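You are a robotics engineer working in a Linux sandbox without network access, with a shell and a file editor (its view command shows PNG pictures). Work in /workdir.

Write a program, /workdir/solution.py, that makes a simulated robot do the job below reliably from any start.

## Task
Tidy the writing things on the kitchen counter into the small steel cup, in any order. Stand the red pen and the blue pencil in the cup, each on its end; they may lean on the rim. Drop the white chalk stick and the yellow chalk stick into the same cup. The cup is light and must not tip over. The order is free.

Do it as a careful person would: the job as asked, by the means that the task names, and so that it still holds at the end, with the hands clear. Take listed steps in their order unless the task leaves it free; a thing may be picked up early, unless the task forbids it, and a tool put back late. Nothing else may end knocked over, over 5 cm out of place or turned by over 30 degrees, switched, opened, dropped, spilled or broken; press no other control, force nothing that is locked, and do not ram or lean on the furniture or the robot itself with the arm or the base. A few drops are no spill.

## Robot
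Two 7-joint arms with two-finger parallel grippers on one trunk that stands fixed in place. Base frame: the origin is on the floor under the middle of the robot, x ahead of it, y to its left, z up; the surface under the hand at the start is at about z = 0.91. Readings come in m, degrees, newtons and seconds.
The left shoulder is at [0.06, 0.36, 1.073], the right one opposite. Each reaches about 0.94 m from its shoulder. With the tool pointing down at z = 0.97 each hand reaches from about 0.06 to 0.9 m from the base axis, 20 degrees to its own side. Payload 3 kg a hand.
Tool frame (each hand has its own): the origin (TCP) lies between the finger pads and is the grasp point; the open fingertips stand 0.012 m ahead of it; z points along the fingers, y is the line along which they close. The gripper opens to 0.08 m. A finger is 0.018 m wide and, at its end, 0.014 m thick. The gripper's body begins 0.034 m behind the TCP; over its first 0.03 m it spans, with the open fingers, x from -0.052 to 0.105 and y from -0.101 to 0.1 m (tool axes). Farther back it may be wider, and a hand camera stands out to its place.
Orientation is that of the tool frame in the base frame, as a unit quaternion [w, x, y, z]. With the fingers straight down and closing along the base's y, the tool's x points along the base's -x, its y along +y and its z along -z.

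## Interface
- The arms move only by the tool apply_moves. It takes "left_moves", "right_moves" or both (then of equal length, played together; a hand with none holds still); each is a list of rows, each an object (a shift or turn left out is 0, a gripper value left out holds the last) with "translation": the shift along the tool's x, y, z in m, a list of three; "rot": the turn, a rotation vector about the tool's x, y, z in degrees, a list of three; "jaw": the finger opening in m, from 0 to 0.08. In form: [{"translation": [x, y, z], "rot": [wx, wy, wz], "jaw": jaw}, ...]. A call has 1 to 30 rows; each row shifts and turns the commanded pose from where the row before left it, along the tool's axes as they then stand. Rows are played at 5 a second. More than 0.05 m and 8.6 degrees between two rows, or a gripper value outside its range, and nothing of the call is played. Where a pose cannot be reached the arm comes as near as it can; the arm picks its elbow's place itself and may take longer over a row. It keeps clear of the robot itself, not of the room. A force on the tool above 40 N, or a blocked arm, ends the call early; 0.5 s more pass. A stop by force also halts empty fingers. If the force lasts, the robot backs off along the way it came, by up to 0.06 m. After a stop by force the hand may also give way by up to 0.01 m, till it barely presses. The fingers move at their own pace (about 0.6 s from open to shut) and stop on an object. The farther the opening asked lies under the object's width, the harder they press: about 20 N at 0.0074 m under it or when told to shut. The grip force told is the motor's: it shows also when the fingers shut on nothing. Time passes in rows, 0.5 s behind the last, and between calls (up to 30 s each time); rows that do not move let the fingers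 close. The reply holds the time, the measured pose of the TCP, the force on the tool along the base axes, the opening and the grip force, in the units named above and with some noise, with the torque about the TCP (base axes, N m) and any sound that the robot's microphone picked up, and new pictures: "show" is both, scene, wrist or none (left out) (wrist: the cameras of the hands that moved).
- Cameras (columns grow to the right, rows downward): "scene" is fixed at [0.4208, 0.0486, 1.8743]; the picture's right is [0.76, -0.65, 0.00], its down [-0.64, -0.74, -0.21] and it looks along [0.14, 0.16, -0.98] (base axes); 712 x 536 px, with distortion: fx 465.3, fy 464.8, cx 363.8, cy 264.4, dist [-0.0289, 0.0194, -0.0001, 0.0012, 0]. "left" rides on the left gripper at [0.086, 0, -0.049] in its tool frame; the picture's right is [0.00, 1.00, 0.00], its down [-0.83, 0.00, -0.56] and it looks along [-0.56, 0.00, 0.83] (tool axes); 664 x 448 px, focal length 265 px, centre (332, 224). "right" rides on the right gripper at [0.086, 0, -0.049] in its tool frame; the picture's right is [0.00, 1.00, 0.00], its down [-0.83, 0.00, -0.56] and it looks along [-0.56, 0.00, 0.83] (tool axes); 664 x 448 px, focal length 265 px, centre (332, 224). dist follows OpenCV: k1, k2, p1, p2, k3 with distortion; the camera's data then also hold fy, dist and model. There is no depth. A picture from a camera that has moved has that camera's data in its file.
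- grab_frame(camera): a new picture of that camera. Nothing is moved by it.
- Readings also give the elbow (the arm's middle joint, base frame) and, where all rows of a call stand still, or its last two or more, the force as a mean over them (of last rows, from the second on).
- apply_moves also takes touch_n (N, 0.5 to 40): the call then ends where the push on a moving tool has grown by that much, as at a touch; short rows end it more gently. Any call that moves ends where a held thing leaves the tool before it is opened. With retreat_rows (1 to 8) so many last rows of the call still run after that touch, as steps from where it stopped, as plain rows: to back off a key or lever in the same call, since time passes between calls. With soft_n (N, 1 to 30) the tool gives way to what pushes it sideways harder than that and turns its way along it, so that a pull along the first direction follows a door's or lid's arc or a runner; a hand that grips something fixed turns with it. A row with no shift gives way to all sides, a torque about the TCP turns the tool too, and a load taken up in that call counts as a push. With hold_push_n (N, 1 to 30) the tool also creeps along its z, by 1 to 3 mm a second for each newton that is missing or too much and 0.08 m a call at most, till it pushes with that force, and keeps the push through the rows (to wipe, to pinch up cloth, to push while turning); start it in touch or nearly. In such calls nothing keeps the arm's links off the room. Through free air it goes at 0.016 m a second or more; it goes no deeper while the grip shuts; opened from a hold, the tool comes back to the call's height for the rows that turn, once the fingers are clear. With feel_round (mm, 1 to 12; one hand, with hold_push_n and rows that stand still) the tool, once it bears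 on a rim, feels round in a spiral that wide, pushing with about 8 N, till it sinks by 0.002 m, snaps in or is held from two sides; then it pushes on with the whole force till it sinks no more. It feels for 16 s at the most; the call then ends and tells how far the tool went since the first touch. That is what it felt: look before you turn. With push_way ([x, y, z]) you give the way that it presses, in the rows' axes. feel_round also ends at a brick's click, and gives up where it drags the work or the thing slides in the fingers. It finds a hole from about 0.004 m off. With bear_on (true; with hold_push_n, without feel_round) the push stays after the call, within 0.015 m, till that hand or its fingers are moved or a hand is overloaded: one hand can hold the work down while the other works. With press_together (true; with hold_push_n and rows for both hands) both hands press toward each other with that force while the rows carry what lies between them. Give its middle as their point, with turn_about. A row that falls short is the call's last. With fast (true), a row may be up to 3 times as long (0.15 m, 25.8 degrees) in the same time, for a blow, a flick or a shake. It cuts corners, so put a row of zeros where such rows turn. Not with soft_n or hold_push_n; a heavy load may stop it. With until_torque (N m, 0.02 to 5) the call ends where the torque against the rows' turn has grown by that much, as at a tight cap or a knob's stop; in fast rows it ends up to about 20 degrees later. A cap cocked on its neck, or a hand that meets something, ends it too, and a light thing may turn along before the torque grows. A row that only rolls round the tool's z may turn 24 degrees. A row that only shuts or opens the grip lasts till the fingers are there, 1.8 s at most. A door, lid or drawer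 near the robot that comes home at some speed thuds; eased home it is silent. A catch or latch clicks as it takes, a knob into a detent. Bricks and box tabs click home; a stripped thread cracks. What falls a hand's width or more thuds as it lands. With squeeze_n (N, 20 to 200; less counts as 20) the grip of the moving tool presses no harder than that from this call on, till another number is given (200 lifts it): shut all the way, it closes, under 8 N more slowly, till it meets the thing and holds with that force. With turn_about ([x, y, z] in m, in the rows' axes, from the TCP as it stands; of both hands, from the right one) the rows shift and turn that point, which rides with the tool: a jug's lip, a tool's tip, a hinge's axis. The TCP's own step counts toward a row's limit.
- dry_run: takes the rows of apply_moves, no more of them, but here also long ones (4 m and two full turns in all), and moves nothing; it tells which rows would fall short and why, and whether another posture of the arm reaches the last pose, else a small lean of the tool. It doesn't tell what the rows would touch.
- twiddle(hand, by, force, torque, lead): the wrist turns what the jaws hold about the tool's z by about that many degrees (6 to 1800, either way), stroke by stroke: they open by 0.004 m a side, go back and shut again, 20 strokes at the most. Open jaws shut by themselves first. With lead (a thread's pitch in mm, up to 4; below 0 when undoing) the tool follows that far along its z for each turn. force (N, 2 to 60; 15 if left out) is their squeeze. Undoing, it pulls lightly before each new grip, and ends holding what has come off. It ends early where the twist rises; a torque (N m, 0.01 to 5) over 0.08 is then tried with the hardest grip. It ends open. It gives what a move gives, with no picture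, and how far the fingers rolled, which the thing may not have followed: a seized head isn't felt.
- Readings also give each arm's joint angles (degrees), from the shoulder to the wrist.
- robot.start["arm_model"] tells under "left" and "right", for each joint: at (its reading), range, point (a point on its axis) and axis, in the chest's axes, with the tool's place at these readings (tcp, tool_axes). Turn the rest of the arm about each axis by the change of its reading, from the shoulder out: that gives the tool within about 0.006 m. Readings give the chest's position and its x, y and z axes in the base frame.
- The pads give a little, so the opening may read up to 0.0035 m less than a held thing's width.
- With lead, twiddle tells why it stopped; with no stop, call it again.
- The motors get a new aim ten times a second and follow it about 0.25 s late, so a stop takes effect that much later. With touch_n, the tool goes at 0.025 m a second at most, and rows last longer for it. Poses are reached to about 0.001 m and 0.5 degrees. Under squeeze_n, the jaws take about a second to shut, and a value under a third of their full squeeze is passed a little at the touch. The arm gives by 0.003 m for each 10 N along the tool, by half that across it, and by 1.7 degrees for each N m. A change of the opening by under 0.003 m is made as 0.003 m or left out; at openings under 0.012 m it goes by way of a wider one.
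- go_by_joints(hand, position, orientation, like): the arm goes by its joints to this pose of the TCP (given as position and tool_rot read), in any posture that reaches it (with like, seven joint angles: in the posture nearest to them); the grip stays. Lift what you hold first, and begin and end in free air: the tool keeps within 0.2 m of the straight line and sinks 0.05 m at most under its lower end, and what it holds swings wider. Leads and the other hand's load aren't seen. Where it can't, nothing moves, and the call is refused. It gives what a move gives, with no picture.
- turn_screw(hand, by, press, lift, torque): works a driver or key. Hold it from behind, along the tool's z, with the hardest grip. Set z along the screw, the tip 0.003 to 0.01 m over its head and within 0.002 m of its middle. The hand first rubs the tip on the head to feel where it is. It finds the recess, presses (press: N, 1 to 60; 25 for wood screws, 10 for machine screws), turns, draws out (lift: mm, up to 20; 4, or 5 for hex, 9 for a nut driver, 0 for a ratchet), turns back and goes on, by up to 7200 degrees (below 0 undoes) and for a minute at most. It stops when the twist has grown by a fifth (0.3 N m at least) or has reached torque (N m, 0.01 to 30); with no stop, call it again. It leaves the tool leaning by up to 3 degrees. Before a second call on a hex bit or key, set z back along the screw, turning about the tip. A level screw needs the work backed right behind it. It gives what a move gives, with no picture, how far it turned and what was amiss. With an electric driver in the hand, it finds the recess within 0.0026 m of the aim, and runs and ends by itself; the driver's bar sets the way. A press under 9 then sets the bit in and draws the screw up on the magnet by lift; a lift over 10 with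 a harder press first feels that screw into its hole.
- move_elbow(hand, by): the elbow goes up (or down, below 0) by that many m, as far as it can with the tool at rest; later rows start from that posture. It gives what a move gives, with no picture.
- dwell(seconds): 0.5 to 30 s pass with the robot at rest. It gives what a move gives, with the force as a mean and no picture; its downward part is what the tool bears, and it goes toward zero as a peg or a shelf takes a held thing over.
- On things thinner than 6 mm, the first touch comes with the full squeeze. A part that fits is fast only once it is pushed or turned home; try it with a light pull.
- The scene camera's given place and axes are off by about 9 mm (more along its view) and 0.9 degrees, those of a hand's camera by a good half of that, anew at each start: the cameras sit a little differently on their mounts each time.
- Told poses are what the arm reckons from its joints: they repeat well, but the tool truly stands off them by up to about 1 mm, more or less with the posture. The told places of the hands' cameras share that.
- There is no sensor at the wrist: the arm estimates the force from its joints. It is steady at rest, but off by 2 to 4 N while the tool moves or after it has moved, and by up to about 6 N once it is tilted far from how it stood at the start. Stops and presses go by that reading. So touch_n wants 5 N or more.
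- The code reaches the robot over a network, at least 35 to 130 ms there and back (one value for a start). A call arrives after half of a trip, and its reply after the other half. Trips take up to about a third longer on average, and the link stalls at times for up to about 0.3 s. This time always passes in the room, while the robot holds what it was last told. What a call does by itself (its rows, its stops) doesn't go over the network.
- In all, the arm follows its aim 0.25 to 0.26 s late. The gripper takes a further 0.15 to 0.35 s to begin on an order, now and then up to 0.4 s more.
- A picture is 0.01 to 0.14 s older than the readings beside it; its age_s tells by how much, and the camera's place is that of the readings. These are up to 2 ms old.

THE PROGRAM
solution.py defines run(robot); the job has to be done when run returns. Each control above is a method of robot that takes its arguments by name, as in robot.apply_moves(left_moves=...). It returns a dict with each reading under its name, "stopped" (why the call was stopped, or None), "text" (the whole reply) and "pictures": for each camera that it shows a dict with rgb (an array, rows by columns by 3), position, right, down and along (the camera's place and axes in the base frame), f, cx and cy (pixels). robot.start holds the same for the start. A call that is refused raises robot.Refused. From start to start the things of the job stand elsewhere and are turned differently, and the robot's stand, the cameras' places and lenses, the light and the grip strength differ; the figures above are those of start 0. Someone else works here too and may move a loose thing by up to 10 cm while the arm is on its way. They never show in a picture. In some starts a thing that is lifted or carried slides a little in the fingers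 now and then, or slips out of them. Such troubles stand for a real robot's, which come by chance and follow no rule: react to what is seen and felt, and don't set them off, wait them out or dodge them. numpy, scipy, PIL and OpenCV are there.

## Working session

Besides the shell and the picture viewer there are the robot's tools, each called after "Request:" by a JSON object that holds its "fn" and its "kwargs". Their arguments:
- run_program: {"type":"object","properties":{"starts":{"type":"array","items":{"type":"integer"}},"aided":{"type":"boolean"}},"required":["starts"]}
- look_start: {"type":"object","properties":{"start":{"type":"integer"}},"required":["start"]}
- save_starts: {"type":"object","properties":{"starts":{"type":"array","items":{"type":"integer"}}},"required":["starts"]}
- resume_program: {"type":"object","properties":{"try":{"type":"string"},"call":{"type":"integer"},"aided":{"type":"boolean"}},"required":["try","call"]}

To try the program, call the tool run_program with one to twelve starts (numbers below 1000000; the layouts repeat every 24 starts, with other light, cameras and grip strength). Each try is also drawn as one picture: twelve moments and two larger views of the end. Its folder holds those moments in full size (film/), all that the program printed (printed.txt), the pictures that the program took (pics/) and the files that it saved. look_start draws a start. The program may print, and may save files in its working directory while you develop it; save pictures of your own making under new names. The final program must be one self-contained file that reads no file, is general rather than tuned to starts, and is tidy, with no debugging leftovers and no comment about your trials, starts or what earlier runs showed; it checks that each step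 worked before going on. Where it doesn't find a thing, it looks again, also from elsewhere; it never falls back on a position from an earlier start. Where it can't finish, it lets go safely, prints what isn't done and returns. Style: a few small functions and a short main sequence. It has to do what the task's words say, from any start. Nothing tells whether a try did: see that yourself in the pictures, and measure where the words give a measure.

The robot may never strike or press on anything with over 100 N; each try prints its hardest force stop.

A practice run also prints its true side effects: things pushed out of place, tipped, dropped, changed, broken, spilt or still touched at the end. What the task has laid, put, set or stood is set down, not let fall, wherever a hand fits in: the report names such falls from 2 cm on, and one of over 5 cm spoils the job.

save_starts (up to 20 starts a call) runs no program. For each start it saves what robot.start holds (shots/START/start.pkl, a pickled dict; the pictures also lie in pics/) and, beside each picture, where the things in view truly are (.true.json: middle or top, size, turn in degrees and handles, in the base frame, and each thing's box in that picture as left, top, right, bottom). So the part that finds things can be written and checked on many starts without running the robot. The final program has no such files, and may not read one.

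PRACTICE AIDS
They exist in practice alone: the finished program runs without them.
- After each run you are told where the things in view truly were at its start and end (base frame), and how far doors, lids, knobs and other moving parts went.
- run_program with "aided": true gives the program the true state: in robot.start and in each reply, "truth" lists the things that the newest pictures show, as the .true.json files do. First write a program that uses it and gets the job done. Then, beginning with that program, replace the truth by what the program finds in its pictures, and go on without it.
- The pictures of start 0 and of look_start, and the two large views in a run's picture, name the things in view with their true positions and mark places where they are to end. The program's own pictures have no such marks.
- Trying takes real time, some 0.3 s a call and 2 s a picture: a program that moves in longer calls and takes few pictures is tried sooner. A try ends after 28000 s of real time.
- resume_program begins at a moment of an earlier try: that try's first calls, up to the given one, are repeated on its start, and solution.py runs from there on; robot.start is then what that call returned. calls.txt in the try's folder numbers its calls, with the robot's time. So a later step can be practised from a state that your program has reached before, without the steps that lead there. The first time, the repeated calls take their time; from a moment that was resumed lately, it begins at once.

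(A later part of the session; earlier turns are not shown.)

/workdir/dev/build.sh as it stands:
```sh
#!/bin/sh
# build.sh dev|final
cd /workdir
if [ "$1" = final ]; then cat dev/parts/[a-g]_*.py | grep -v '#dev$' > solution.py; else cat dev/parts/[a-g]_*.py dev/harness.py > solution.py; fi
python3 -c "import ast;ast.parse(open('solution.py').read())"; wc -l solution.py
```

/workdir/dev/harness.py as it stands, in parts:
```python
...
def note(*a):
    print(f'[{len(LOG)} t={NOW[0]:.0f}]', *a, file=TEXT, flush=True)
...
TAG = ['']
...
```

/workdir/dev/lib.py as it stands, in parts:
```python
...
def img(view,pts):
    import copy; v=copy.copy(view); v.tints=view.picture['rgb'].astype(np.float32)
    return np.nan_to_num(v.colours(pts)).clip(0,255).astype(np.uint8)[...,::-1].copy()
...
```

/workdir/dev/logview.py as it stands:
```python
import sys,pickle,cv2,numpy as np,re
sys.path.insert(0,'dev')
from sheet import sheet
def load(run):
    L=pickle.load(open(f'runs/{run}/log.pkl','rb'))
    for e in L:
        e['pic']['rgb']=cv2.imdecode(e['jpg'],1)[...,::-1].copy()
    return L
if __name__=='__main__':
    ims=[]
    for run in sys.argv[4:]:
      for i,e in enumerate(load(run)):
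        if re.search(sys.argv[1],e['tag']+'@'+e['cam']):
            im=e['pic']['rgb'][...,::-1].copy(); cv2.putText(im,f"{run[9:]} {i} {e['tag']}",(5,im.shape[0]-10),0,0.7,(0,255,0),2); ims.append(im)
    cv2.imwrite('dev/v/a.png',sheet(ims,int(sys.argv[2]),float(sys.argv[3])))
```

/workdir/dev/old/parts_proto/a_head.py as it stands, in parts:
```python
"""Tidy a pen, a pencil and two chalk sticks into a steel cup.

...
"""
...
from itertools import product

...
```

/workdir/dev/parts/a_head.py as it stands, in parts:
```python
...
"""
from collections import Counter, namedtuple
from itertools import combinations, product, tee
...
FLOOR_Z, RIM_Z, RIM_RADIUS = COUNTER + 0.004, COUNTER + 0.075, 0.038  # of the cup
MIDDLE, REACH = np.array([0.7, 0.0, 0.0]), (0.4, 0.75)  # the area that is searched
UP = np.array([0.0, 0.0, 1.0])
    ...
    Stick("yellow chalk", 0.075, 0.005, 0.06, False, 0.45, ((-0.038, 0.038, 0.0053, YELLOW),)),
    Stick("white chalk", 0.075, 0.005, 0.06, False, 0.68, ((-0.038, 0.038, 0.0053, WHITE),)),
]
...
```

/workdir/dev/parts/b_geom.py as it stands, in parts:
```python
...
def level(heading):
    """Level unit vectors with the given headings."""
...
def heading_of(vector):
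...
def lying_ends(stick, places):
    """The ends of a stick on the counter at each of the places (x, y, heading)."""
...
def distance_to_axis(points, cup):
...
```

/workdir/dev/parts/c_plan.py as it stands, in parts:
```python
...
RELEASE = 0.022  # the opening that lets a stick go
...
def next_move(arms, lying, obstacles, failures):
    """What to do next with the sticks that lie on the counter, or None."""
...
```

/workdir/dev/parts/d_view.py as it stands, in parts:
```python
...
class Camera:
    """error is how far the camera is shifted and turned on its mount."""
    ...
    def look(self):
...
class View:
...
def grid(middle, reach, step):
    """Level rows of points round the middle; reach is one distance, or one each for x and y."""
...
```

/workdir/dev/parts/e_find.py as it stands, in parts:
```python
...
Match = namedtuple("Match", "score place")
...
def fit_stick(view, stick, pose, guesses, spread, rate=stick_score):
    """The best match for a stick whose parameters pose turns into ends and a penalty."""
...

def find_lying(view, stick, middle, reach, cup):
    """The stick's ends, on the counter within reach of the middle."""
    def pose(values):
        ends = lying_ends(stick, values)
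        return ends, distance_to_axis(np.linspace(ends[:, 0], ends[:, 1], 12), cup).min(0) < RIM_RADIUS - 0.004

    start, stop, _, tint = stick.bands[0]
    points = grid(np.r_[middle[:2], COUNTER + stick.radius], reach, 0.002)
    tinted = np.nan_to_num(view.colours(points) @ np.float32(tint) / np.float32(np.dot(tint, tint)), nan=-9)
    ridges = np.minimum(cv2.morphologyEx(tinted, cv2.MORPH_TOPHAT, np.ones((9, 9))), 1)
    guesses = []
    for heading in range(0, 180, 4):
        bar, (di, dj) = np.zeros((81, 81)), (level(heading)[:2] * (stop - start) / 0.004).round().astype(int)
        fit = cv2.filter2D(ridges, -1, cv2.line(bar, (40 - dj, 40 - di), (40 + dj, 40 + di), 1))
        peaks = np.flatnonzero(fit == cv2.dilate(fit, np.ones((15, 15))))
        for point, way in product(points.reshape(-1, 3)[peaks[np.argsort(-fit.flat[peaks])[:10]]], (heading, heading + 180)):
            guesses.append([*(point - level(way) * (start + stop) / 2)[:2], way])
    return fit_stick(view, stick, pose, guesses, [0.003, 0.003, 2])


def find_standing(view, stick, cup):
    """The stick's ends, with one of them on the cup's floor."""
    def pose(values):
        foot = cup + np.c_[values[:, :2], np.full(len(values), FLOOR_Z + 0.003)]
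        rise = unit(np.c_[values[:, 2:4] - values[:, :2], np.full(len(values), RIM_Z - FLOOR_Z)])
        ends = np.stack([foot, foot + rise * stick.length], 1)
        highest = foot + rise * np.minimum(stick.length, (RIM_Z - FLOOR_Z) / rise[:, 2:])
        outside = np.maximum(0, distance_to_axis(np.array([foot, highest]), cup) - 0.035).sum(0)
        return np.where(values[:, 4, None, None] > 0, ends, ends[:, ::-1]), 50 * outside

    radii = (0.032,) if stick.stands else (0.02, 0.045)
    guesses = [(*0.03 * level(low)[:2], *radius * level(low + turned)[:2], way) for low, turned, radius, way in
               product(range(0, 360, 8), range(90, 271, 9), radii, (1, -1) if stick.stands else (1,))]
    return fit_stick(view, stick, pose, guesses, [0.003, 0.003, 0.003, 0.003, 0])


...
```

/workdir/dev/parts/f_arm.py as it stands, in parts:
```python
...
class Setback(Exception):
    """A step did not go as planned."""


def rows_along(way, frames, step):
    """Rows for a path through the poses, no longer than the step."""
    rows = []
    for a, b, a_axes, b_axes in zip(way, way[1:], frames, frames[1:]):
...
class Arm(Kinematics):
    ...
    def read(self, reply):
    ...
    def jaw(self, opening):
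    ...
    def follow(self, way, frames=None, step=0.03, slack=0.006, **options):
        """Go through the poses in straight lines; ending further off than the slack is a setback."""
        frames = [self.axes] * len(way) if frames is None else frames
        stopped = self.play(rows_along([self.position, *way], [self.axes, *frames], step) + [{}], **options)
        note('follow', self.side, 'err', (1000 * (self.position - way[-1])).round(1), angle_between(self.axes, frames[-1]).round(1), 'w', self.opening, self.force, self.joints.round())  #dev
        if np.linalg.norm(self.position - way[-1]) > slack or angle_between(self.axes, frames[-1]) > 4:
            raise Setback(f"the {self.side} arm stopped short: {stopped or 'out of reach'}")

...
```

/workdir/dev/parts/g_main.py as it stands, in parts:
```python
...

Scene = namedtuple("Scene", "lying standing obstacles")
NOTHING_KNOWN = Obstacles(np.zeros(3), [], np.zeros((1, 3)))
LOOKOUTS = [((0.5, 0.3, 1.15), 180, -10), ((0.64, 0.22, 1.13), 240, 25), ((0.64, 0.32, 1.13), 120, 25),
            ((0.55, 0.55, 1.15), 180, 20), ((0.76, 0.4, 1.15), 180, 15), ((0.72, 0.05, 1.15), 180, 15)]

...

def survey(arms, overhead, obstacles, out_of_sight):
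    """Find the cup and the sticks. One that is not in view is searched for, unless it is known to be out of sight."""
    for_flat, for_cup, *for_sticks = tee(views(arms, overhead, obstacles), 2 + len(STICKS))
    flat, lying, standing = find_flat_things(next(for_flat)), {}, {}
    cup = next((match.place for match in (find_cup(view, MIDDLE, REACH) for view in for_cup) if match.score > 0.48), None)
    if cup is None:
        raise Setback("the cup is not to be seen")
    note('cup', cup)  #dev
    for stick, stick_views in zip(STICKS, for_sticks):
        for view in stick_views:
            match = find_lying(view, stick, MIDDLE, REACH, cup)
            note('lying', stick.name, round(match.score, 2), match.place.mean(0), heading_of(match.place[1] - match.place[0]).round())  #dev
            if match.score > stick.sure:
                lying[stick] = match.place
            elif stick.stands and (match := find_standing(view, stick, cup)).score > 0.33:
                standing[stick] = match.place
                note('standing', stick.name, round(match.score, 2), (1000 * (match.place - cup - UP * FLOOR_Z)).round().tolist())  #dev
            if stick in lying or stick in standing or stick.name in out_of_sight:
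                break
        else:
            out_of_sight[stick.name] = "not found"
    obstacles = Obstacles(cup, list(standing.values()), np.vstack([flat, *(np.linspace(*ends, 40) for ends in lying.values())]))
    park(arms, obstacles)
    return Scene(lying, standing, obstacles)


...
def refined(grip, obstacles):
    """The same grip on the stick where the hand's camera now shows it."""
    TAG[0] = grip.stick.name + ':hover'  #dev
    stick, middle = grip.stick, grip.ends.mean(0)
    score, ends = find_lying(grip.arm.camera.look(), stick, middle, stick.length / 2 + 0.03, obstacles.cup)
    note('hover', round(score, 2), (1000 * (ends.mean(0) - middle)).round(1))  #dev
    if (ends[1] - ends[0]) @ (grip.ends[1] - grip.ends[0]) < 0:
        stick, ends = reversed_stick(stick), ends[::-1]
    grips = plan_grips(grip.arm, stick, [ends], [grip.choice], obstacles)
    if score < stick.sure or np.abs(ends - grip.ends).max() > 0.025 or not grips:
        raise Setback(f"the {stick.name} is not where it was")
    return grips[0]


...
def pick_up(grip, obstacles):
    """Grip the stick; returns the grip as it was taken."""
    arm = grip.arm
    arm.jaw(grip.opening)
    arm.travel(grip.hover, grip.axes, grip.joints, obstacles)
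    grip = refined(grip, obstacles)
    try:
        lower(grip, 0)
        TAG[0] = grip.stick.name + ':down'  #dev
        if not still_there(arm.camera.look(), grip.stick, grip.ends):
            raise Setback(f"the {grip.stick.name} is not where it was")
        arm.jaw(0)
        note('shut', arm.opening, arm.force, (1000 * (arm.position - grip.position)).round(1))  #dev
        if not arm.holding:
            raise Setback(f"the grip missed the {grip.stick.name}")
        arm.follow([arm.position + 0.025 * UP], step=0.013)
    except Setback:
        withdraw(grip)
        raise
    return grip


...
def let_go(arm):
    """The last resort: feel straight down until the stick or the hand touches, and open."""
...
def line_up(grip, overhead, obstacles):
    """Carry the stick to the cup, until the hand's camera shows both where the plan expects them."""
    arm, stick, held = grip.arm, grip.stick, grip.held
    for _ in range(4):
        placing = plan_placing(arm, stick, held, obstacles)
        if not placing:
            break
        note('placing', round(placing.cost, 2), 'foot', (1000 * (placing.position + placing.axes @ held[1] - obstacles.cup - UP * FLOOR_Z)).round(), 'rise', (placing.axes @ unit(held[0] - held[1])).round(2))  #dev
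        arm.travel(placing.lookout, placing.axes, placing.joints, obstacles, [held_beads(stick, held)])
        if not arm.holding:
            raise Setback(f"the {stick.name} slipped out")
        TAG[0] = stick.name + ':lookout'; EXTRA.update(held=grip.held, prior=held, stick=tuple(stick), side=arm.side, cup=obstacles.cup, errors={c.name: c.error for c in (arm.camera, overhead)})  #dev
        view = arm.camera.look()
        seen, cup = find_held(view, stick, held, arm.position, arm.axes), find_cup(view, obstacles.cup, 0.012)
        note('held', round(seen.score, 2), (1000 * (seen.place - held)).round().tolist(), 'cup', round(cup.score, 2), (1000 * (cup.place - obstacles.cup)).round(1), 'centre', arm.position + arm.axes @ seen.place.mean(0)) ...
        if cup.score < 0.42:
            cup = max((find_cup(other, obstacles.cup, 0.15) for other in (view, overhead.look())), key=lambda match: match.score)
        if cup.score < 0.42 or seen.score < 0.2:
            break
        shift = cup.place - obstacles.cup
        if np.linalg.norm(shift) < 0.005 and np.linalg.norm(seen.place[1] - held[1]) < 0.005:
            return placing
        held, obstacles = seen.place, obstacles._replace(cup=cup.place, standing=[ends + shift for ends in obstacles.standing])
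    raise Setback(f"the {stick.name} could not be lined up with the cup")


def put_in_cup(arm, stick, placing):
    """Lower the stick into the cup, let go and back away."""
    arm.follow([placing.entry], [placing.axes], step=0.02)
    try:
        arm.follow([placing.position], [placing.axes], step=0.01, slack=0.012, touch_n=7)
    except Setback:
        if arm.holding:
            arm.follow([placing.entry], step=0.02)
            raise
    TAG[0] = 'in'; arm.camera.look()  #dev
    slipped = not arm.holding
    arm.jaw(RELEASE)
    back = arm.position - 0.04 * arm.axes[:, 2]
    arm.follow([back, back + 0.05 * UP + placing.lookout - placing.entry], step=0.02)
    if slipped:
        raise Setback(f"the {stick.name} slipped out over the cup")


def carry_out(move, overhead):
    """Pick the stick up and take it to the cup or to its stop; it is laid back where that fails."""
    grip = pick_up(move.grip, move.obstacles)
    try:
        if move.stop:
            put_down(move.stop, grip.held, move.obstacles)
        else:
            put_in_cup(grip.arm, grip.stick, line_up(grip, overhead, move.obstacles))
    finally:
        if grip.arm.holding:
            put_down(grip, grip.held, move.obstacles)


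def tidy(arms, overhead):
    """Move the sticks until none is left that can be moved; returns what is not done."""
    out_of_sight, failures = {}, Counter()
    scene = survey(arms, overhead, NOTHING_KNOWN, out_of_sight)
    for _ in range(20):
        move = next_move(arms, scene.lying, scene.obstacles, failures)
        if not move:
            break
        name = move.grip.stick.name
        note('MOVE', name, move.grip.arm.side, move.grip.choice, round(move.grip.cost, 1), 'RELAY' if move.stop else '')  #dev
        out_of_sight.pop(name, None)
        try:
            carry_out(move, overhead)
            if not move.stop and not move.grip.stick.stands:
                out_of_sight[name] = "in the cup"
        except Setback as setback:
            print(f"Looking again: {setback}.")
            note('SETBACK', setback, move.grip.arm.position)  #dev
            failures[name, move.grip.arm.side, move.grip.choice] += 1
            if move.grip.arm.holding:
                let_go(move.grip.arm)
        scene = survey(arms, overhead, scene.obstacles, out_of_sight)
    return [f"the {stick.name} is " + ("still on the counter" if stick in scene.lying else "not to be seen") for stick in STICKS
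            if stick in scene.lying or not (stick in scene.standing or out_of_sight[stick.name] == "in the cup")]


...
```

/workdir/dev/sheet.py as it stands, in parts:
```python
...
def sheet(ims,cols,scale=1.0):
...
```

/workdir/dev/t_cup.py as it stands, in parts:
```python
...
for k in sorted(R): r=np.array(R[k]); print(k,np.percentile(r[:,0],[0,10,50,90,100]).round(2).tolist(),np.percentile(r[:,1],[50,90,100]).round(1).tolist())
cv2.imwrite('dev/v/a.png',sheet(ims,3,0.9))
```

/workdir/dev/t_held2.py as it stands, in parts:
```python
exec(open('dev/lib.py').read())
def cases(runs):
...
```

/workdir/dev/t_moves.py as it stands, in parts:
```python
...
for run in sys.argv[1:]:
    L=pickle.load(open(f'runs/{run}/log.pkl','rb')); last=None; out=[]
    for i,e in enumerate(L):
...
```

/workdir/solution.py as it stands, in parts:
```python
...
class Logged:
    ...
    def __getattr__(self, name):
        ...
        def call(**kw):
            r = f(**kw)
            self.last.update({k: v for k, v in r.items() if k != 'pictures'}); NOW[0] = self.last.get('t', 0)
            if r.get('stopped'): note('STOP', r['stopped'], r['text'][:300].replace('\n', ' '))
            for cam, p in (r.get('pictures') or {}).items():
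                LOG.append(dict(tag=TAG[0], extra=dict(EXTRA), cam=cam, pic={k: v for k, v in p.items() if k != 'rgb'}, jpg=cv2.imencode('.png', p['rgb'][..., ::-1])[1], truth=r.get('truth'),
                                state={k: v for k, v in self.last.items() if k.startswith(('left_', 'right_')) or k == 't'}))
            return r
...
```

```bash
cd /workdir; python3 - <<'E'
p='dev/parts/e_find.py'; s=open(p).read()
s=s.replace('''def find_lying(view, stick, middle, reach, cup):
    """The stick's ends, on the counter within reach of the middle."""
    def pose(values):
        ends = lying_ends(stick, values)
        return ends, distance_to_axis(np.linspace(ends[:, 0], ends[:, 1], 12), cup).min(0) < RIM_RADIUS - 0.004
''','''def find_lying(view, stick, middle, reach, cup, look_alikes=()):
    """The stick's ends, on the counter within reach of the middle, clear of the cup and of the look-alikes."""
    def pose(values):
        ends = lying_ends(stick, values)
        line = np.linspace(ends[:, 0], ends[:, 1], 12)
        barred = [(cup, RIM_RADIUS - 0.004), *((place, 0.01) for place in look_alikes)]
        return ends, sum(distance_to_axis(line, place).min(0) < radius for place, radius in barred)
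''')
open(p,'w').write(s)

p='dev/parts/f_arm.py'; s=open(p).read()
s=s.replace('''    """A step did not go as planned."""
''','''    """A step did not go as planned."""


class NotThere(Setback):
    """From close by, nothing like the stick is to be seen at its place."""
''')
s=s.replace('''        frames = [self.axes] * len(way) if frames is None else frames
''','''        frames, was_holding = [self.axes] * len(way) if frames is None else frames, self.holding
''')
s=s.replace('''        if np.linalg.norm(self.position - way[-1]) > slack or''','''        if was_holding and not self.holding:
            raise Setback(f"the stick slipped out of the {self.side} hand")
        if np.linalg.norm(self.position - way[-1]) > slack or''')
open(p,'w').write(s)

p='dev/parts/g_main.py'; s=open(p).read()
s=s.replace('''Scene = namedtuple("Scene", "lying standing obstacles")
''','''Scene = namedtuple("Scene", "lying standing obstacles")
# By the sticks' names: why one is out of sight, and the places of things that were mistaken for it.
Memory = namedtuple("Memory", "out_of_sight look_alikes")
''')
s=s.replace("def survey(arms, overhead, obstacles, out_of_sight):","def survey(arms, overhead, obstacles, memory):")
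s=s.replace("match = find_lying(view, stick, MIDDLE, REACH, cup)","match = find_lying(view, stick, MIDDLE, REACH, cup, memory.look_alikes[stick.name])")
s=s.replace("or stick.name in out_of_sight:","or stick.name in memory.out_of_sight:").replace('''            out_of_sight[stick.name] = "not found"''','''            memory.out_of_sight[stick.name] = "not to be seen"''')
s=s.replace('''    if (ends[1] - ends[0]) @ (grip.ends[1] - grip.ends[0]) < 0:''','''    if score < 0.7 * stick.sure:
        raise NotThere(f"the {stick.name} is not there")
    if (ends[1] - ends[0]) @ (grip.ends[1] - grip.ends[0]) < 0:''')
s=s.replace('''        if not arm.holding:
            raise Setback(f"the {stick.name} slipped out")
''','')
old=s[s.index('def put_in_cup'):s.index('def carry_out')]
new='''def put_in_cup(arm, placing):
    """Lower the stick into the cup, let go and back away; where it touches too early, lift it out again."""
    arm.follow([placing.entry], [placing.axes], step=0.02)
    try:
        arm.follow([placing.position], [placing.axes], step=0.01, slack=0.012, touch_n=7)
        TAG[0] = 'in'; arm.camera.look()  #dev
        arm.jaw(RELEASE)
    finally:
        back = arm.position - 0.04 * arm.axes[:, 2]
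        away = [back, back + 0.05 * UP + placing.lookout - placing.entry]
        arm.follow([placing.entry] if arm.holding else away, step=0.02)


'''
s=s.replace(old,new).replace("put_in_cup(grip.arm, grip.stick, line_up","put_in_cup(grip.arm, line_up")
old=s[s.index('def tidy'):s.index('def run')]
new='''def attempt(move, overhead, memory):
    """Carry out a move and note what has become of its stick; returns whether it worked."""
    arm, stick = move.grip.arm, move.grip.stick
    note('MOVE', stick.name, arm.side, move.grip.choice, round(move.grip.cost, 1), 'RELAY' if move.stop else '')  #dev
    try:
        carry_out(move, overhead)
    except Setback as setback:
        print(f"Looking again: {setback}.")
        note('SETBACK', setback, arm.position)  #dev
        if isinstance(setback, NotThere):
            memory.look_alikes[stick.name].append(move.grip.ends.mean(0))
        else:
            memory.out_of_sight.pop(stick.name, None)
        if arm.holding:
            let_go(arm)
        return False
    memory.out_of_sight.pop(stick.name, None)
    if not move.stop and not stick.stands:
        memory.out_of_sight[stick.name] = "in the cup"
    return True


def tidy(arms, overhead):
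    """Move the sticks until none is left that can be moved; returns what is not done."""
    memory, failures = Memory({}, defaultdict(list)), Counter()
    scene = survey(arms, overhead, NOTHING_KNOWN, memory)
    for _ in range(20):
        move = next_move(arms, scene.lying, scene.obstacles, failures)
        if not move:
            break
        if not attempt(move, overhead, memory):
            failures[move.grip.stick.name, move.grip.arm.side, move.grip.choice] += 1
        scene = survey(arms, overhead, scene.obstacles, memory)
    states = {stick.name: "still on the counter" if stick in scene.lying else memory.out_of_sight[stick.name]
              for stick in STICKS if stick not in scene.standing}
    return [f"the {name} is {state}" for name, state in states.items() if state != "in the cup"]


'''
s=s.replace(old,new)
open(p,'w').write(s)
p='dev/parts/a_head.py'; s=open(p).read()
s=s.replace("from collections import Counter, namedtuple","from collections import Counter, defaultdict, namedtuple").replace("False, 0.68,","False, 0.7,")
open(p,'w').write(s)
E
dev/build.sh dev
```

```text
968 solution.py
```

Request:
{"fn": "run_program", "kwargs": {"starts": [18,23,24,25,26,27,28,29,30,31,32,33]}}

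```text
start 18: the program ran to its end; ended at 241 s after 99 calls; force stops 0; side effects: none; picture: runs/010_start18/film.png
truly, at the start (base frame, m): pen middle [0.664, 0.079, 0.915], turned 137.0 degrees; grinder cup top [0.788, -0.137, 0.914], turned 83.0 degrees; pencil middle [0.641, -0.071, 0.914], turned -148.0 degrees; chalk stick middle [0.478, 0.085, 0.915], turned -86.0 degrees; grounds cup middle [0.788, -0.137, 0.948], turned 83.0 degrees; chalk stick middle [0.472, -0.228, 0.915], turned -95.0 degrees; teaspoon middle [0.7, -0.334, 0.914], turned -90.0 degrees
truly, at the end (base frame, m): pen middle [0.803, -0.143, 0.969], turned -43.0 degrees; grinder cup top [0.788, -0.137, 0.914], turned 83.0 degrees; pencil middle [0.805, -0.157, 0.981], turned -43.0 degrees; chalk stick middle [0.772, -0.128, 0.948], turned -65.0 degrees; grounds cup middle [0.788, -0.137, 0.948], turned 83.0 degrees; chalk stick middle [0.801, -0.13, 0.944], turned 36.0 degrees
truly, parts that move: kitchen towel drawer slides from 0 (shut) to 413 (open) mm: -0 at the start, -0 to -0 on the way, -0 at the end; silverware drawer slides from 0 (shut) to 413 (open) mm: 0 at the start, 0 to 0 on the way, 0 at the end
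The pen, the pencil and both chalk sticks are in the cup.

start 23: the program ran to its end; ended at 233 s after 96 calls; force stops 0; side effects: none; picture: runs/010_start23/film.png
truly, at the start (base frame, m): pen middle [0.564, 0.153, 0.915], turned -81.0 degrees; grinder cup top [0.887, -0.23, 0.914], turned -157.0 degrees; pencil middle [0.765, -0.459, 0.914], turned -13.0 degrees; chalk stick middle [0.792, -0.092, 0.915], turned 166.0 degrees; grounds cup middle [0.887, -0.23, 0.948], turned -157.0 degrees; chalk stick middle [0.734, -0.317, 0.915], turned 143.0 degrees; teaspoon middle [0.7, -0.4, 0.914], turned -90.0 degrees
truly, at the end (base frame, m): pen middle [0.901, -0.241, 0.97], turned -1.0 degrees; grinder cup top [0.887, -0.23, 0.914], turned -157.0 degrees; pencil middle [0.912, -0.231, 0.979], turned 174.0 degrees; chalk stick middle [0.886, -0.217, 0.949], turned -95.0 degrees; grounds cup middle [0.887, -0.23, 0.948], turned -157.0 degrees; chalk stick middle [0.899, -0.218, 0.95], turned -88.0 degrees
truly, parts that move: kitchen towel drawer slides from 0 (shut) to 413 (open) mm: -0 at the start, -0 to -0 on the way, -0 at the end; silverware drawer slides from 0 (shut) to 413 (open) mm: 0 at the start, 0 to 0 on the way, 0 at the end
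The pen, the pencil and both chalk sticks are in the cup.

start 24: the program ran to its end; ended at 227 s after 92 calls; force stops 0; side effects: none; picture: runs/010_start24/film.png
truly, at the start (base frame, m): pen middle [0.614, 0.317, 0.915], turned 5.0 degrees; grinder cup top [0.761, 0.159, 0.914], turned -144.0 degrees; pencil middle [0.544, 0.148, 0.914], turned 167.0 degrees; chalk stick middle [0.616, 0.461, 0.915], turned -157.0 degrees; grounds cup middle [0.761, 0.159, 0.948], turned -144.0 degrees; chalk stick middle [0.485, 0.078, 0.915], turned -40.0 degrees; teaspoon middle [0.7, -0.131, 0.914], turned -90.0 degrees
truly, at the end (base frame, m): pen middle [0.776, 0.15, 0.971], turned 7.0 degrees; grinder cup top [0.761, 0.159, 0.914], turned -144.0 degrees; pencil middle [0.787, 0.159, 0.979], turned -175.0 degrees; chalk stick middle [0.757, 0.167, 0.947], turned -142.0 degrees; grounds cup middle [0.761, 0.159, 0.948], turned -144.0 degrees; chalk stick middle [0.767, 0.173, 0.946], turned -124.0 degrees
truly, parts that move: kitchen towel drawer slides from 0 (shut) to 413 (open) mm: -0 at the start, -0 to -0 on the way, -0 at the end; silverware drawer slides from 0 (shut) to 413 (open) mm: 0 at the start, 0 to 0 on the way, 0 at the end
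The pen, the pencil and both chalk sticks are in the cup.

start 25: the program ran to its end; ended at 287 s after 118 calls; force stops 0; side effects: none; picture: runs/010_start25/film.png
truly, at the start (base frame, m): pen middle [0.495, -0.205, 0.915], turned 26.0 degrees; grinder cup top [0.5, -0.027, 0.914], turned -77.0 degrees; pencil middle [0.619, -0.379, 0.914], turned 164.0 degrees; chalk stick middle [0.626, -0.108, 0.915], turned -131.0 degrees; grounds cup middle [0.5, -0.027, 0.948], turned -77.0 degrees; chalk stick middle [0.429, -0.315, 0.915], turned 84.0 degrees; teaspoon middle [0.65, -0.451, 0.914], turned -90.0 degrees
truly, at the end (base frame, m): pen middle [0.515, -0.033, 0.969], turned -177.0 degrees; grinder cup top [0.5, -0.027, 0.914], turned -77.0 degrees; pencil middle [0.526, -0.024, 0.981], turned 1.0 degrees; chalk stick middle [0.497, -0.014, 0.949], turned -94.0 degrees; grounds cup middle [0.5, -0.027, 0.948], turned -77.0 degrees; chalk stick middle [0.511, -0.012, 0.95], turned 86.0 degrees
truly, parts that move: kitchen towel drawer slides from 0 (shut) to 413 (open) mm: -0 at the start, -0 to -0 on the way, -0 at the end; silverware drawer slides from 0 (shut) to 413 (open) mm: 0 at the start, 0 to 0 on the way, 0 at the end
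Looking again: the blue pencil is not where it was.
Looking again: the stick slipped out of the right hand.
The pen, the pencil and both chalk sticks are in the cup.

start 26: the program ran to its end; ended at 252 s after 104 calls; force stops 0; side effects: none; picture: runs/010_start26/film.png
truly, at the start (base frame, m): pen middle [0.817, 0.393, 0.915], turned -45.0 degrees; grinder cup top [0.621, 0.233, 0.914], turned 144.0 degrees; pencil middle [0.525, -0.031, 0.914], turned 53.0 degrees; chalk stick middle [0.614, 0.5, 0.915], turned -110.0 degrees; grounds cup middle [0.621, 0.233, 0.948], turned 144.0 degrees; chalk stick middle [0.803, 0.13, 0.915], turned -167.0 degrees
truly, at the end (base frame, m): pen middle [0.638, 0.226, 0.968], turned -164.0 degrees; grinder cup top [0.621, 0.233, 0.914], turned 144.0 degrees; pencil middle [0.646, 0.238, 0.98], turned -162.0 degrees; chalk stick middle [0.609, 0.244, 0.951], turned -143.0 degrees; grounds cup middle [0.621, 0.233, 0.948], turned 144.0 degrees; chalk stick middle [0.613, 0.234, 0.951], turned -139.0 degrees
truly, parts that move: kitchen towel drawer slides from 0 (shut) to 413 (open) mm: -0 at the start, -0 to -0 on the way, -0 at the end; silverware drawer slides from 0 (shut) to 413 (open) mm: 0 at the start, 0 to 0 on the way, 0 at the end
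Looking again: the blue pencil is not where it was.
The pen, the pencil and both chalk sticks are in the cup.

start 27: the program ran to its end; ended at 236 s after 95 calls; force stops 0; side effects: none; picture: runs/010_start27/film.png
truly, at the start (base frame, m): pen middle [0.868, 0.343, 0.915], turned 54.0 degrees; grinder cup top [0.732, 0.15, 0.914], turned -136.0 degrees; pencil middle [0.657, -0.304, 0.914], turned -82.0 degrees; chalk stick middle [0.576, 0.22, 0.915], turned 148.0 degrees; grounds cup middle [0.732, 0.15, 0.948], turned -136.0 degrees; chalk stick middle [0.527, -0.106, 0.915], turned 165.0 degrees
truly, at the end (base frame, m): pen middle [0.747, 0.152, 0.968], turned -147.0 degrees; grinder cup top [0.732, 0.15, 0.914], turned -136.0 degrees; pencil middle [0.752, 0.168, 0.981], turned 38.0 degrees; chalk stick middle [0.721, 0.154, 0.947], turned -129.0 degrees; grounds cup middle [0.732, 0.15, 0.948], turned -136.0 degrees; chalk stick middle [0.716, 0.143, 0.946], turned -170.0 degrees
truly, parts that move: kitchen towel drawer slides from 0 (shut) to 413 (open) mm: -0 at the start, -0 to -0 on the way, -0 at the end; silverware drawer slides from 0 (shut) to 413 (open) mm: 0 at the start, 0 to 0 on the way, 0 at the end
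The pen, the pencil and both chalk sticks are in the cup.

start 28: the program ran to its end; ended at 236 s after 99 calls; force stops 0; side effects: none; picture: runs/010_start28/film.png
truly, at the start (base frame, m): pen middle [0.665, 0.2, 0.915], turned 64.0 degrees; grinder cup top [0.847, 0.008, 0.914], turned -127.0 degrees; pencil middle [0.64, -0.233, 0.914], turned -129.0 degrees; chalk stick middle [0.627, -0.076, 0.915], turned 108.0 degrees; grounds cup middle [0.847, 0.008, 0.948], turned -127.0 degrees; chalk stick middle [0.79, -0.194, 0.915], turned -45.0 degrees
truly, at the end (base frame, m): pen middle [0.861, 0.007, 0.97], turned 10.0 degrees; grinder cup top [0.847, 0.008, 0.914], turned -127.0 degrees; pencil middle [0.872, 0.017, 0.98], turned -170.0 degrees; chalk stick middle [0.849, -0.013, 0.948], turned 98.0 degrees; grounds cup middle [0.847, 0.008, 0.948], turned -127.0 degrees; chalk stick middle [0.86, -0.006, 0.95], turned 116.0 degrees
truly, parts that move: kitchen towel drawer slides from 0 (shut) to 413 (open) mm: -0 at the start, -0 to -0 on the way, -0 at the end; silverware drawer slides from 0 (shut) to 413 (open) mm: 0 at the start, 0 to 0 on the way, 0 at the end
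The pen, the pencil and both chalk sticks are in the cup.

start 29: the program ran to its end; ended at 250 s after 98 calls; force stops 0; side effects: none; picture: runs/010_start29/film.png
truly, at the start (base frame, m): pen middle [0.785, -0.035, 0.915], turned -4.0 degrees; grinder cup top [0.698, 0.132, 0.914], turned -24.0 degrees; pencil middle [0.556, -0.456, 0.914], turned -113.0 degrees; chalk stick middle [0.495, -0.176, 0.915], turned 104.0 degrees; grounds cup middle [0.698, 0.132, 0.948], turned -24.0 degrees; chalk stick middle [0.62, -0.064, 0.915], turned 106.0 degrees; teaspoon middle [0.7, -0.381, 0.914], turned -90.0 degrees
truly, at the end (base frame, m): pen middle [0.715, 0.13, 0.968], turned -157.0 degrees; grinder cup top [0.698, 0.132, 0.914], turned -24.0 degrees; pencil middle [0.721, 0.142, 0.98], turned -156.0 degrees; chalk stick middle [0.698, 0.145, 0.951], turned 35.0 degrees; grounds cup middle [0.698, 0.132, 0.948], turned -24.0 degrees; chalk stick middle [0.682, 0.128, 0.946], turned -132.0 degrees
truly, parts that move: kitchen towel drawer slides from 0 (shut) to 413 (open) mm: -0 at the start, -0 to -0 on the way, -0 at the end; silverware drawer slides from 0 (shut) to 413 (open) mm: 0 at the start, 0 to 0 on the way, 0 at the end
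The pen, the pencil and both chalk sticks are in the cup.

start 30: the program ran to its end; ended at 243 s after 104 calls; force stops 0; side effects: none; picture: runs/010_start30/film.png
truly, at the start (base frame, m): pen middle [0.625, 0.379, 0.915], turned -65.0 degrees; grinder cup top [0.742, -0.022, 0.914], turned -174.0 degrees; pencil middle [0.568, 0.058, 0.914], turned 3.0 degrees; chalk stick middle [0.51, 0.155, 0.915], turned 57.0 degrees; grounds cup middle [0.742, -0.022, 0.948], turned -174.0 degrees; chalk stick middle [0.78, 0.121, 0.915], turned -154.0 degrees; teaspoon middle [0.65, -0.12, 0.914], turned -90.0 degrees
truly, at the end (base frame, m): pen middle [0.757, -0.025, 0.969], turned -15.0 degrees; grinder cup top [0.742, -0.022, 0.914], turned -174.0 degrees; pencil middle [0.766, -0.037, 0.981], turned -12.0 degrees; chalk stick middle [0.74, -0.009, 0.948], turned 46.0 degrees; grounds cup middle [0.742, -0.022, 0.948], turned -174.0 degrees; chalk stick middle [0.751, -0.01, 0.945], turned 56.0 degrees
truly, parts that move: kitchen towel drawer slides from 0 (shut) to 413 (open) mm: -0 at the start, -0 to -0 on the way, -0 at the end; silverware drawer slides from 0 (shut) to 413 (open) mm: 0 at the start, 0 to 0 on the way, 0 at the end
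Looking again: the red pen is not where it was.
The pen, the pencil and both chalk sticks are in the cup.

start 31: the program ran to its end; ended at 229 s after 96 calls; force stops 0; side effects: none; picture: runs/010_start31/film.png
truly, at the start (base frame, m): pen middle [0.725, 0.297, 0.915], turned -156.0 degrees; grinder cup top [0.555, 0.327, 0.914], turned 89.0 degrees; pencil middle [0.737, 0.0, 0.914], turned 174.0 degrees; chalk stick middle [0.615, 0.428, 0.915], turned 16.0 degrees; grounds cup middle [0.555, 0.327, 0.948], turned 89.0 degrees; chalk stick middle [0.58, 0.176, 0.915], turned 124.0 degrees; teaspoon middle [0.7, -0.113, 0.914], turned -90.0 degrees
truly, at the end (base frame, m): pen middle [0.569, 0.333, 0.969], turned 175.0 degrees; grinder cup top [0.555, 0.327, 0.914], turned 88.0 degrees; pencil middle [0.581, 0.324, 0.981], turned -5.0 degrees; chalk stick middle [0.551, 0.316, 0.949], turned -55.0 degrees; grounds cup middle [0.555, 0.327, 0.948], turned 88.0 degrees; chalk stick middle [0.567, 0.31, 0.95], turned -64.0 degrees
truly, parts that move: kitchen towel drawer slides from 0 (shut) to 413 (open) mm: -0 at the start, -0 to -0 on the way, -0 at the end; silverware drawer slides from 0 (shut) to 413 (open) mm: 0 at the start, 0 to 0 on the way, 0 at the end
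The pen, the pencil and both chalk sticks are in the cup.

start 32: the program ran to its end; ended at 240 s after 98 calls; force stops 0; side effects: none; picture: runs/010_start32/film.png
truly, at the start (base frame, m): pen middle [0.624, 0.216, 0.915], turned 24.0 degrees; grinder cup top [0.82, 0.051, 0.914], turned -81.0 degrees; pencil middle [0.793, -0.212, 0.914], turned 42.0 degrees; chalk stick middle [0.63, -0.063, 0.915], turned 18.0 degrees; grounds cup middle [0.82, 0.051, 0.948], turned -81.0 degrees; chalk stick middle [0.626, -0.169, 0.915], turned 33.0 degrees; teaspoon middle [0.623, -0.3, 0.914], turned -90.0 degrees
truly, at the end (base frame, m): pen middle [0.836, 0.049, 0.971], turned 25.0 degrees; grinder cup top [0.82, 0.051, 0.914], turned -81.0 degrees; pencil middle [0.843, 0.062, 0.979], turned -156.0 degrees; chalk stick middle [0.813, 0.06, 0.948], turned -82.0 degrees; grounds cup middle [0.82, 0.051, 0.948], turned -81.0 degrees; chalk stick middle [0.824, 0.066, 0.949], turned 121.0 degrees
truly, parts that move: kitchen towel drawer slides from 0 (shut) to 413 (open) mm: -0 at the start, -0 to -0 on the way, -0 at the end; silverware drawer slides from 0 (shut) to 413 (open) mm: 0 at the start, 0 to 0 on the way, 0 at the end
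The pen, the pencil and both chalk sticks are in the cup.

start 33: the program ran to its end; ended at 282 s after 115 calls; force stops 0; side effects: none; picture: runs/010_start33/film.png
truly, at the start (base frame, m): pen middle [0.535, 0.267, 0.915], turned 27.0 degrees; grinder cup top [0.793, 0.099, 0.914], turned 174.0 degrees; pencil middle [0.61, -0.118, 0.914], turned -15.0 degrees; chalk stick middle [0.526, 0.014, 0.915], turned -143.0 degrees; grounds cup middle [0.793, 0.099, 0.948], turned 174.0 degrees; chalk stick middle [0.803, -0.082, 0.915], turned 174.0 degrees; teaspoon middle [0.731, -0.25, 0.914], turned -90.0 degrees
truly, at the end (base frame, m): pen middle [0.814, 0.092, 0.972], turned 28.0 degrees; grinder cup top [0.794, 0.099, 0.914], turned 174.0 degrees; pencil middle [0.818, 0.116, 0.983], turned 10.0 degrees; chalk stick middle [0.789, 0.101, 0.945], turned -123.0 degrees; grounds cup middle [0.794, 0.099, 0.948], turned 174.0 degrees; chalk stick middle [0.795, 0.095, 0.94], turned -114.0 degrees
truly, parts that move: kitchen towel drawer slides from 0 (shut) to 413 (open) mm: -0 at the start, -0 to -0 on the way, -0 at the end; silverware drawer slides from 0 (shut) to 413 (open) mm: 0 at the start, 0 to 0 on the way, 0 at the end
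Looking again: the yellow chalk is not where it was.
Looking again: the white chalk is not there.
Not done: the blue pencil is still on the counter.
```

```bash
cd /workdir; grep -E 'blue pencil|MOVE|SETBACK|lying white' runs/010_start33/notes.txt | cut -c1-120 | tail -18; cat > dev/cups.py <<'E'
# close-ups of the cup at the end of runs (last overhead picture)
exec(open('dev/lib.py').read())
ims=[]
for run in sys.argv[1:]:
    L=pickle.load(open(f'runs/{run}/log.pkl','rb')); S=[e for e in L if e['cam']=='scene'][-1]; S['pic']['rgb']=cv2.imdecode(S['jpg'],1)[...,::-1].copy()
    cam=Camera(None,'scene'); cam.error=S['extra']['errors']['scene']; v=View(S['pic'],cam)
    a=img(v,grid(S['extra']['cup']+[.03,0,RIM_Z],.1,.0006))[::-1,::-1].copy(); cv2.putText(a,run[4:],(4,16),0,.55,(0,255,0),1); ims.append(a)
cv2.imwrite('dev/v/a.png',sheet(ims,4,1))
E
python3 dev/cups.py $(ls runs | grep ^010)
```

```text
[18 t=138] lying blue pencil 0.28 [0.922  0.1352 0.914 ] 15.0
[18 t=138] standing blue pencil 0.55 [[-21.0, 1.0, 3.0], [61.0, 30.0, 155.0]]
[18 t=138] lying white chalk 0.84 [0.5264 0.0131 0.915 ] -54.0
[18 t=138] MOVE yellow chalk right (39, -20, 0.06) 3.2 
[20 t=160] SETBACK the yellow chalk is not where it was [ 0.7758 -0.1145  1.0263]
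[21 t=168] lying blue pencil 0.27 [0.9227 0.1353 0.914 ] 15.0
[21 t=168] standing blue pencil 0.53 [[-22.0, 1.0, 3.0], [63.0, 30.0, 153.0]]
[21 t=168] lying white chalk 0.87 [0.5263 0.0133 0.915 ] -54.0
[21 t=168] MOVE yellow chalk right (39, 0, 0.06) 0.4 
[26 t=213] lying blue pencil 0.45 [0.9184 0.1328 0.914 ] -165.0
[26 t=213] lying white chalk 0.88 [0.5264 0.0133 0.915 ] -54.0
[26 t=213] MOVE white chalk left (39, 0, 0.06) 0.0 
[31 t=254] lying blue pencil 0.46 [0.9073 0.1287 0.914 ] -174.0
[31 t=254] lying white chalk 0.75 [ 0.6944 -0.2515  0.915 ] -3.0
[31 t=254] MOVE white chalk left (39, 0, 0.06) 0.1 
[32 t=271] SETBACK the white chalk is not there [ 0.6495 -0.2305  1.0243]
[33 t=282] lying blue pencil 0.46 [0.9074 0.1288 0.914 ] -174.0
[33 t=282] lying white chalk 0.32 [ 0.7553 -0.2502  0.915 ] -172.0
```

View /workdir/dev/v/a.png

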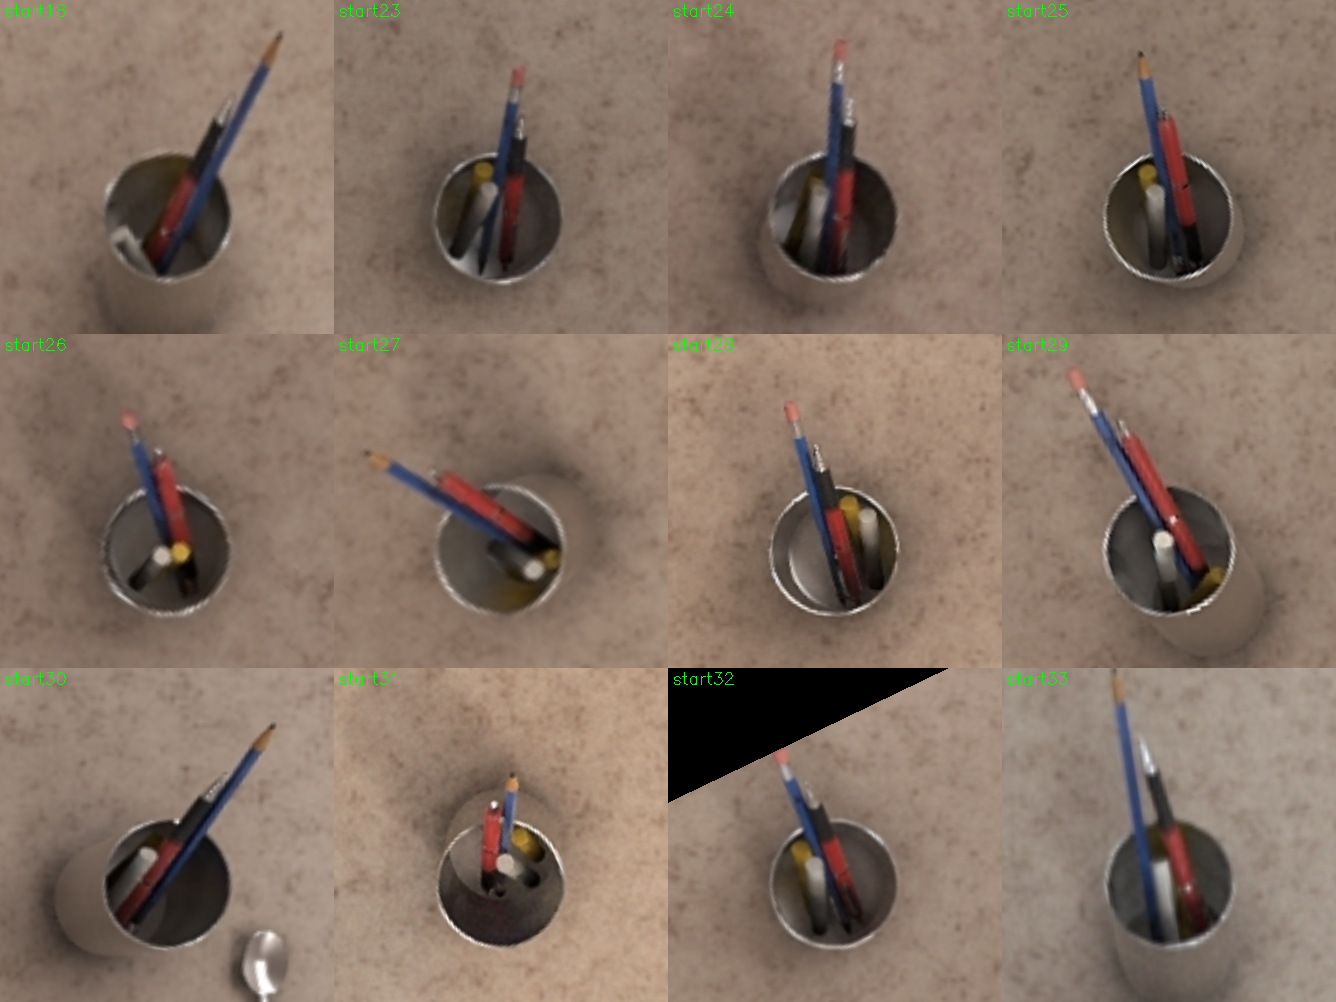

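```bash
cd /workdir; grep -A1 -E '^\[32 ' runs/010_start33/notes.txt | grep hover; cat > /tmp/t.py <<'E'
exec(open('dev/lib.py').read())
import re
R={}
for run in sys.argv[1:]:
    L=load(run); x=L[-1]['extra']; cam=Camera(None,'scene'); cam.error=x['errors']['scene']
    S=[e for e in L if e['tag']=='survey' and e['cam']=='scene']
    for k,e in (('first',S[0]),('last',S[-1])):
        v=View(e['pic'],cam)
        for st in STICKS[:2]: R.setdefault((k,st.name),[]).append(f"{find_lying(v,st,MIDDLE,REACH,x['cup']).score:.2f}/{find_standing(v,st,x['cup']).score:.2f}")
for k in R: print(k,*R[k])
E
export OMP_NUM_THREADS=1 OPENBLAS_NUM_THREADS=1; python3 /tmp/t.py $(ls runs | grep ^010) > /tmp/a.txt & python3 /tmp/t.py $(ls runs | grep ^009) > /tmp/b.txt; wait; cat /tmp/a.txt /tmp/b.txt
```

```text
[32 t=271] hover 0.34 [36.3  0.4  0. ]
('first', 'blue pencil') 0.84/0.02 0.90/-0.00 0.83/0.01 0.91/0.00 0.73/0.00 0.87/0.02 0.87/0.00 0.90/0.02 0.91/0.02 0.90/0.00 0.78/-0.00 0.67/0.01
('first', 'red pen') 0.89/0.15 0.88/0.02 0.88/0.10 0.90/0.01 0.89/0.03 0.88/0.06 0.90/0.03 0.87/0.15 0.89/0.11 0.89/0.08 0.87/0.00 0.90/0.16
('last', 'blue pencil') 0.30/0.54 0.05/0.49 0.06/0.50 0.19/0.60 0.07/0.38 0.19/0.64 0.08/0.63 0.33/0.42 0.32/0.62 0.07/0.49 0.05/0.55 0.46/0.70
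('last', 'red pen') 0.21/0.62 0.20/0.60 0.22/0.51 0.20/0.68 0.23/0.51 0.25/0.56 0.19/0.53 0.21/0.42 0.18/0.56 0.21/0.55 0.19/0.52 0.19/0.60
('first', 'blue pencil') 0.88/0.00 0.81/0.01 0.91/-0.00 0.88/-0.00 0.83/0.02 0.84/0.02 0.88/-0.00 0.82/0.04 0.81/-0.00 0.89/0.00 0.85/0.00 0.58/0.02
('first', 'red pen') 0.88/0.00 0.85/0.04 0.87/0.06 0.88/0.01 0.91/0.11 0.89/0.15 0.85/0.01 0.91/0.01 0.86/0.12 0.88/0.00 0.91/0.13 0.88/0.05
('last', 'blue pencil') 0.11/0.56 0.08/0.50 0.17/0.47 0.03/0.70 0.20/0.43 0.40/0.61 0.08/0.63 0.09/0.54 0.05/0.53 0.07/0.62 0.10/0.58 0.31/0.58
('last', 'red pen') 0.19/0.52 0.27/0.63 0.24/0.73 0.25/0.61 0.25/0.56 0.34/0.42 0.24/0.40 0.22/0.67 0.20/0.70 0.22/0.56 0.29/0.66 0.20/0.68
```

```bash
cd /workdir; python3 - <<'E'
p='dev/parts/g_main.py'; s=open(p).read()
old=s[s.index("            note('lying', stick.name"):s.index("            if stick in lying or stick in standing")]
new='''            upright = find_standing(view, stick, cup) if stick.stands else Match(0, None)
            note('lying', stick.name, round(match.score, 2), match.place.mean(0), heading_of(match.place[1] - match.place[0]).round())  #dev
            if match.score > max(stick.sure, upright.score):
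                lying[stick] = match.place
            elif upright.score > 0.3:
                standing[stick] = upright.place
                note('standing', stick.name, round(upright.score, 2), (1000 * (upright.place - cup - UP * FLOOR_Z)).round().tolist())  #dev
'''
s=s.replace(old,new); open(p,'w').write(s)
p='dev/parts/e_find.py'; s=open(p).read()
old=s[s.index("    radii = (0.032,)"):s.index("    return fit_stick(view, stick, pose, guesses, [0.003, 0.003, 0.003")]
new='''    guesses = [(*0.03 * level(low)[:2], *0.032 * level(low + turned)[:2], way)
               for low, turned, way in product(range(0, 360, 8), range(90, 271, 9), (1, -1))]
'''
s=s.replace(old,new); open(p,'w').write(s)
E
cat > dev/stats.py <<'E'
import re,glob,sys,numpy as np
from collections import defaultdict
R=defaultdict(list)
for run in sorted(r for g in sys.argv[1:] for r in glob.glob(f'runs/{g}_*')):
    for l in open(run+'/notes.txt'):
        add=lambda k,v:R[k].append((float(v),run[5:].replace('_start',':')))
        if m:=re.search(r'MOVE (\w+)',l): cur=m[1]
        if m:=re.search(r'\] hover (\S+)',l): add('hover '+cur,m[1])
        if m:=re.search(r'\] still \w+ \w+ (\S+) \[(.*)\]',l): add('still '+cur,m[1])
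        if m:=re.search(r'\] held (\S+) .* cup (\S+)',l): add('held '+cur,m[1]); add('cup',m[2])
        if m:=re.search(r'\] standing (\w+) \w+ (\S+)',l): add('standing '+m[1],m[2])
        if m:=re.search(r'\] travel .* gap (\S+)',l): add('gap',m[1])
        if m:=re.search(r'\] placing (\S+)',l): add('-placing',-float(m[1]))
        if m:=re.search(r'\] shut (\S+) \(.*\], (\S+)\)',l): add('-force',-float(m[2])); add('force',m[2])
        if m:=re.search(r'\] cpu (\S+)',l): add('-cpu',-round(float(m[1])))
for k in sorted(R): print(k,len(R[k]),*[f'{v:g}({r})' for v,r in sorted(R[k])[:5]],'med',np.median([v for v,_ in R[k]]))
E
python3 dev/stats.py 008 009 010
```

```text
-cpu 34 -168(009:18) -62(009:21) -60(009:19) -59(009:16) -57(009:11) med -44.0
-force 147 -29.8(008:1) -29.8(010:23) -29.5(009:3) -28.2(008:19) -28.1(010:24) med -19.6
-placing 150 -2.35(009:15) -2.31(009:15) -2.28(010:27) -2.24(009:20) -2.22(009:11) med -1.005
cup 141 0.45(009:19) 0.47(008:2) 0.49(008:19) 0.49(010:27) 0.49(010:28) med 0.63
force 147 0.7(008:19) 15.8(009:3) 16.7(010:27) 17.1(009:21) 17.1(010:31) med 19.6
gap 844 16(008:13) 16(008:14) 16(008:4) 16(008:9) 16(009:12) med 111.0
held blue 35 0.51(008:19) 0.52(009:11) 0.52(010:30) 0.53(008:19) 0.54(009:19) med 0.59
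held red 38 0.39(009:21) 0.48(009:10) 0.52(010:30) 0.53(008:13) 0.53(010:31) med 0.635
held white 33 0.5(008:9) 0.52(009:10) 0.52(010:23) 0.53(009:15) 0.54(008:6) med 0.68
held yellow 35 0.56(009:11) 0.64(008:4) 0.64(009:16) 0.64(009:3) 0.66(009:15) med 0.71
hover blue 41 0.79(009:8) 0.79(010:32) 0.81(009:19) 0.83(010:25) 0.83(010:26) med 0.89
hover red 41 0.61(010:30) 0.7(009:18) 0.72(008:9) 0.73(009:21) 0.82(008:6) med 0.9
hover white 54 -0.01(009:18) 0.16(009:18) 0.17(009:18) 0.17(009:18) 0.18(009:18) med 0.905
hover yellow 40 0.92(008:1) 0.93(008:14) 0.93(009:18) 0.93(009:20) 0.93(010:25) med 0.96
standing blue 162 0.38(010:26) 0.41(010:24) 0.42(010:29) 0.43(009:16) 0.43(010:31) med 0.6
standing red 126 0.38(009:15) 0.4(009:19) 0.41(008:6) 0.41(009:19) 0.42(009:18) med 0.56
still blue 41 -0.02(008:6) -0.02(009:16) -0.02(010:26) -0.01(009:10) -0.01(009:19) med 0.82
still red 41 -0.04(010:30) -0.03(009:18) -0.02(008:9) 0.01(009:11) 0.51(010:30) med 0.78
still white 38 -0.09(009:20) 0.74(010:29) 0.75(010:26) 0.76(008:4) 0.76(010:28) med 0.84
still yellow 40 -0.01(008:4) -0(010:33) 0.86(008:7) 0.87(008:1) 0.88(010:23) med 0.92
```

```bash
cd /workdir; sed -i 's/cup.score < 0.42/cup.score < 0.38/g' dev/parts/g_main.py; dev/build.sh dev; python3 - <<'E'
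s=open('solution.py').read()
s=s.replace("            for cam, p in (r.get('pictures') or {}).items():\n","            for cam, p in (r.get('pictures') or {}).items():\n                if cam == 'scene': p['rgb'] = p['rgb'][:, :380].copy()\n")
open('solution.py','w').write(s)
E
grep -c ':380' solution.py
```

```text
968 solution.py
1
```

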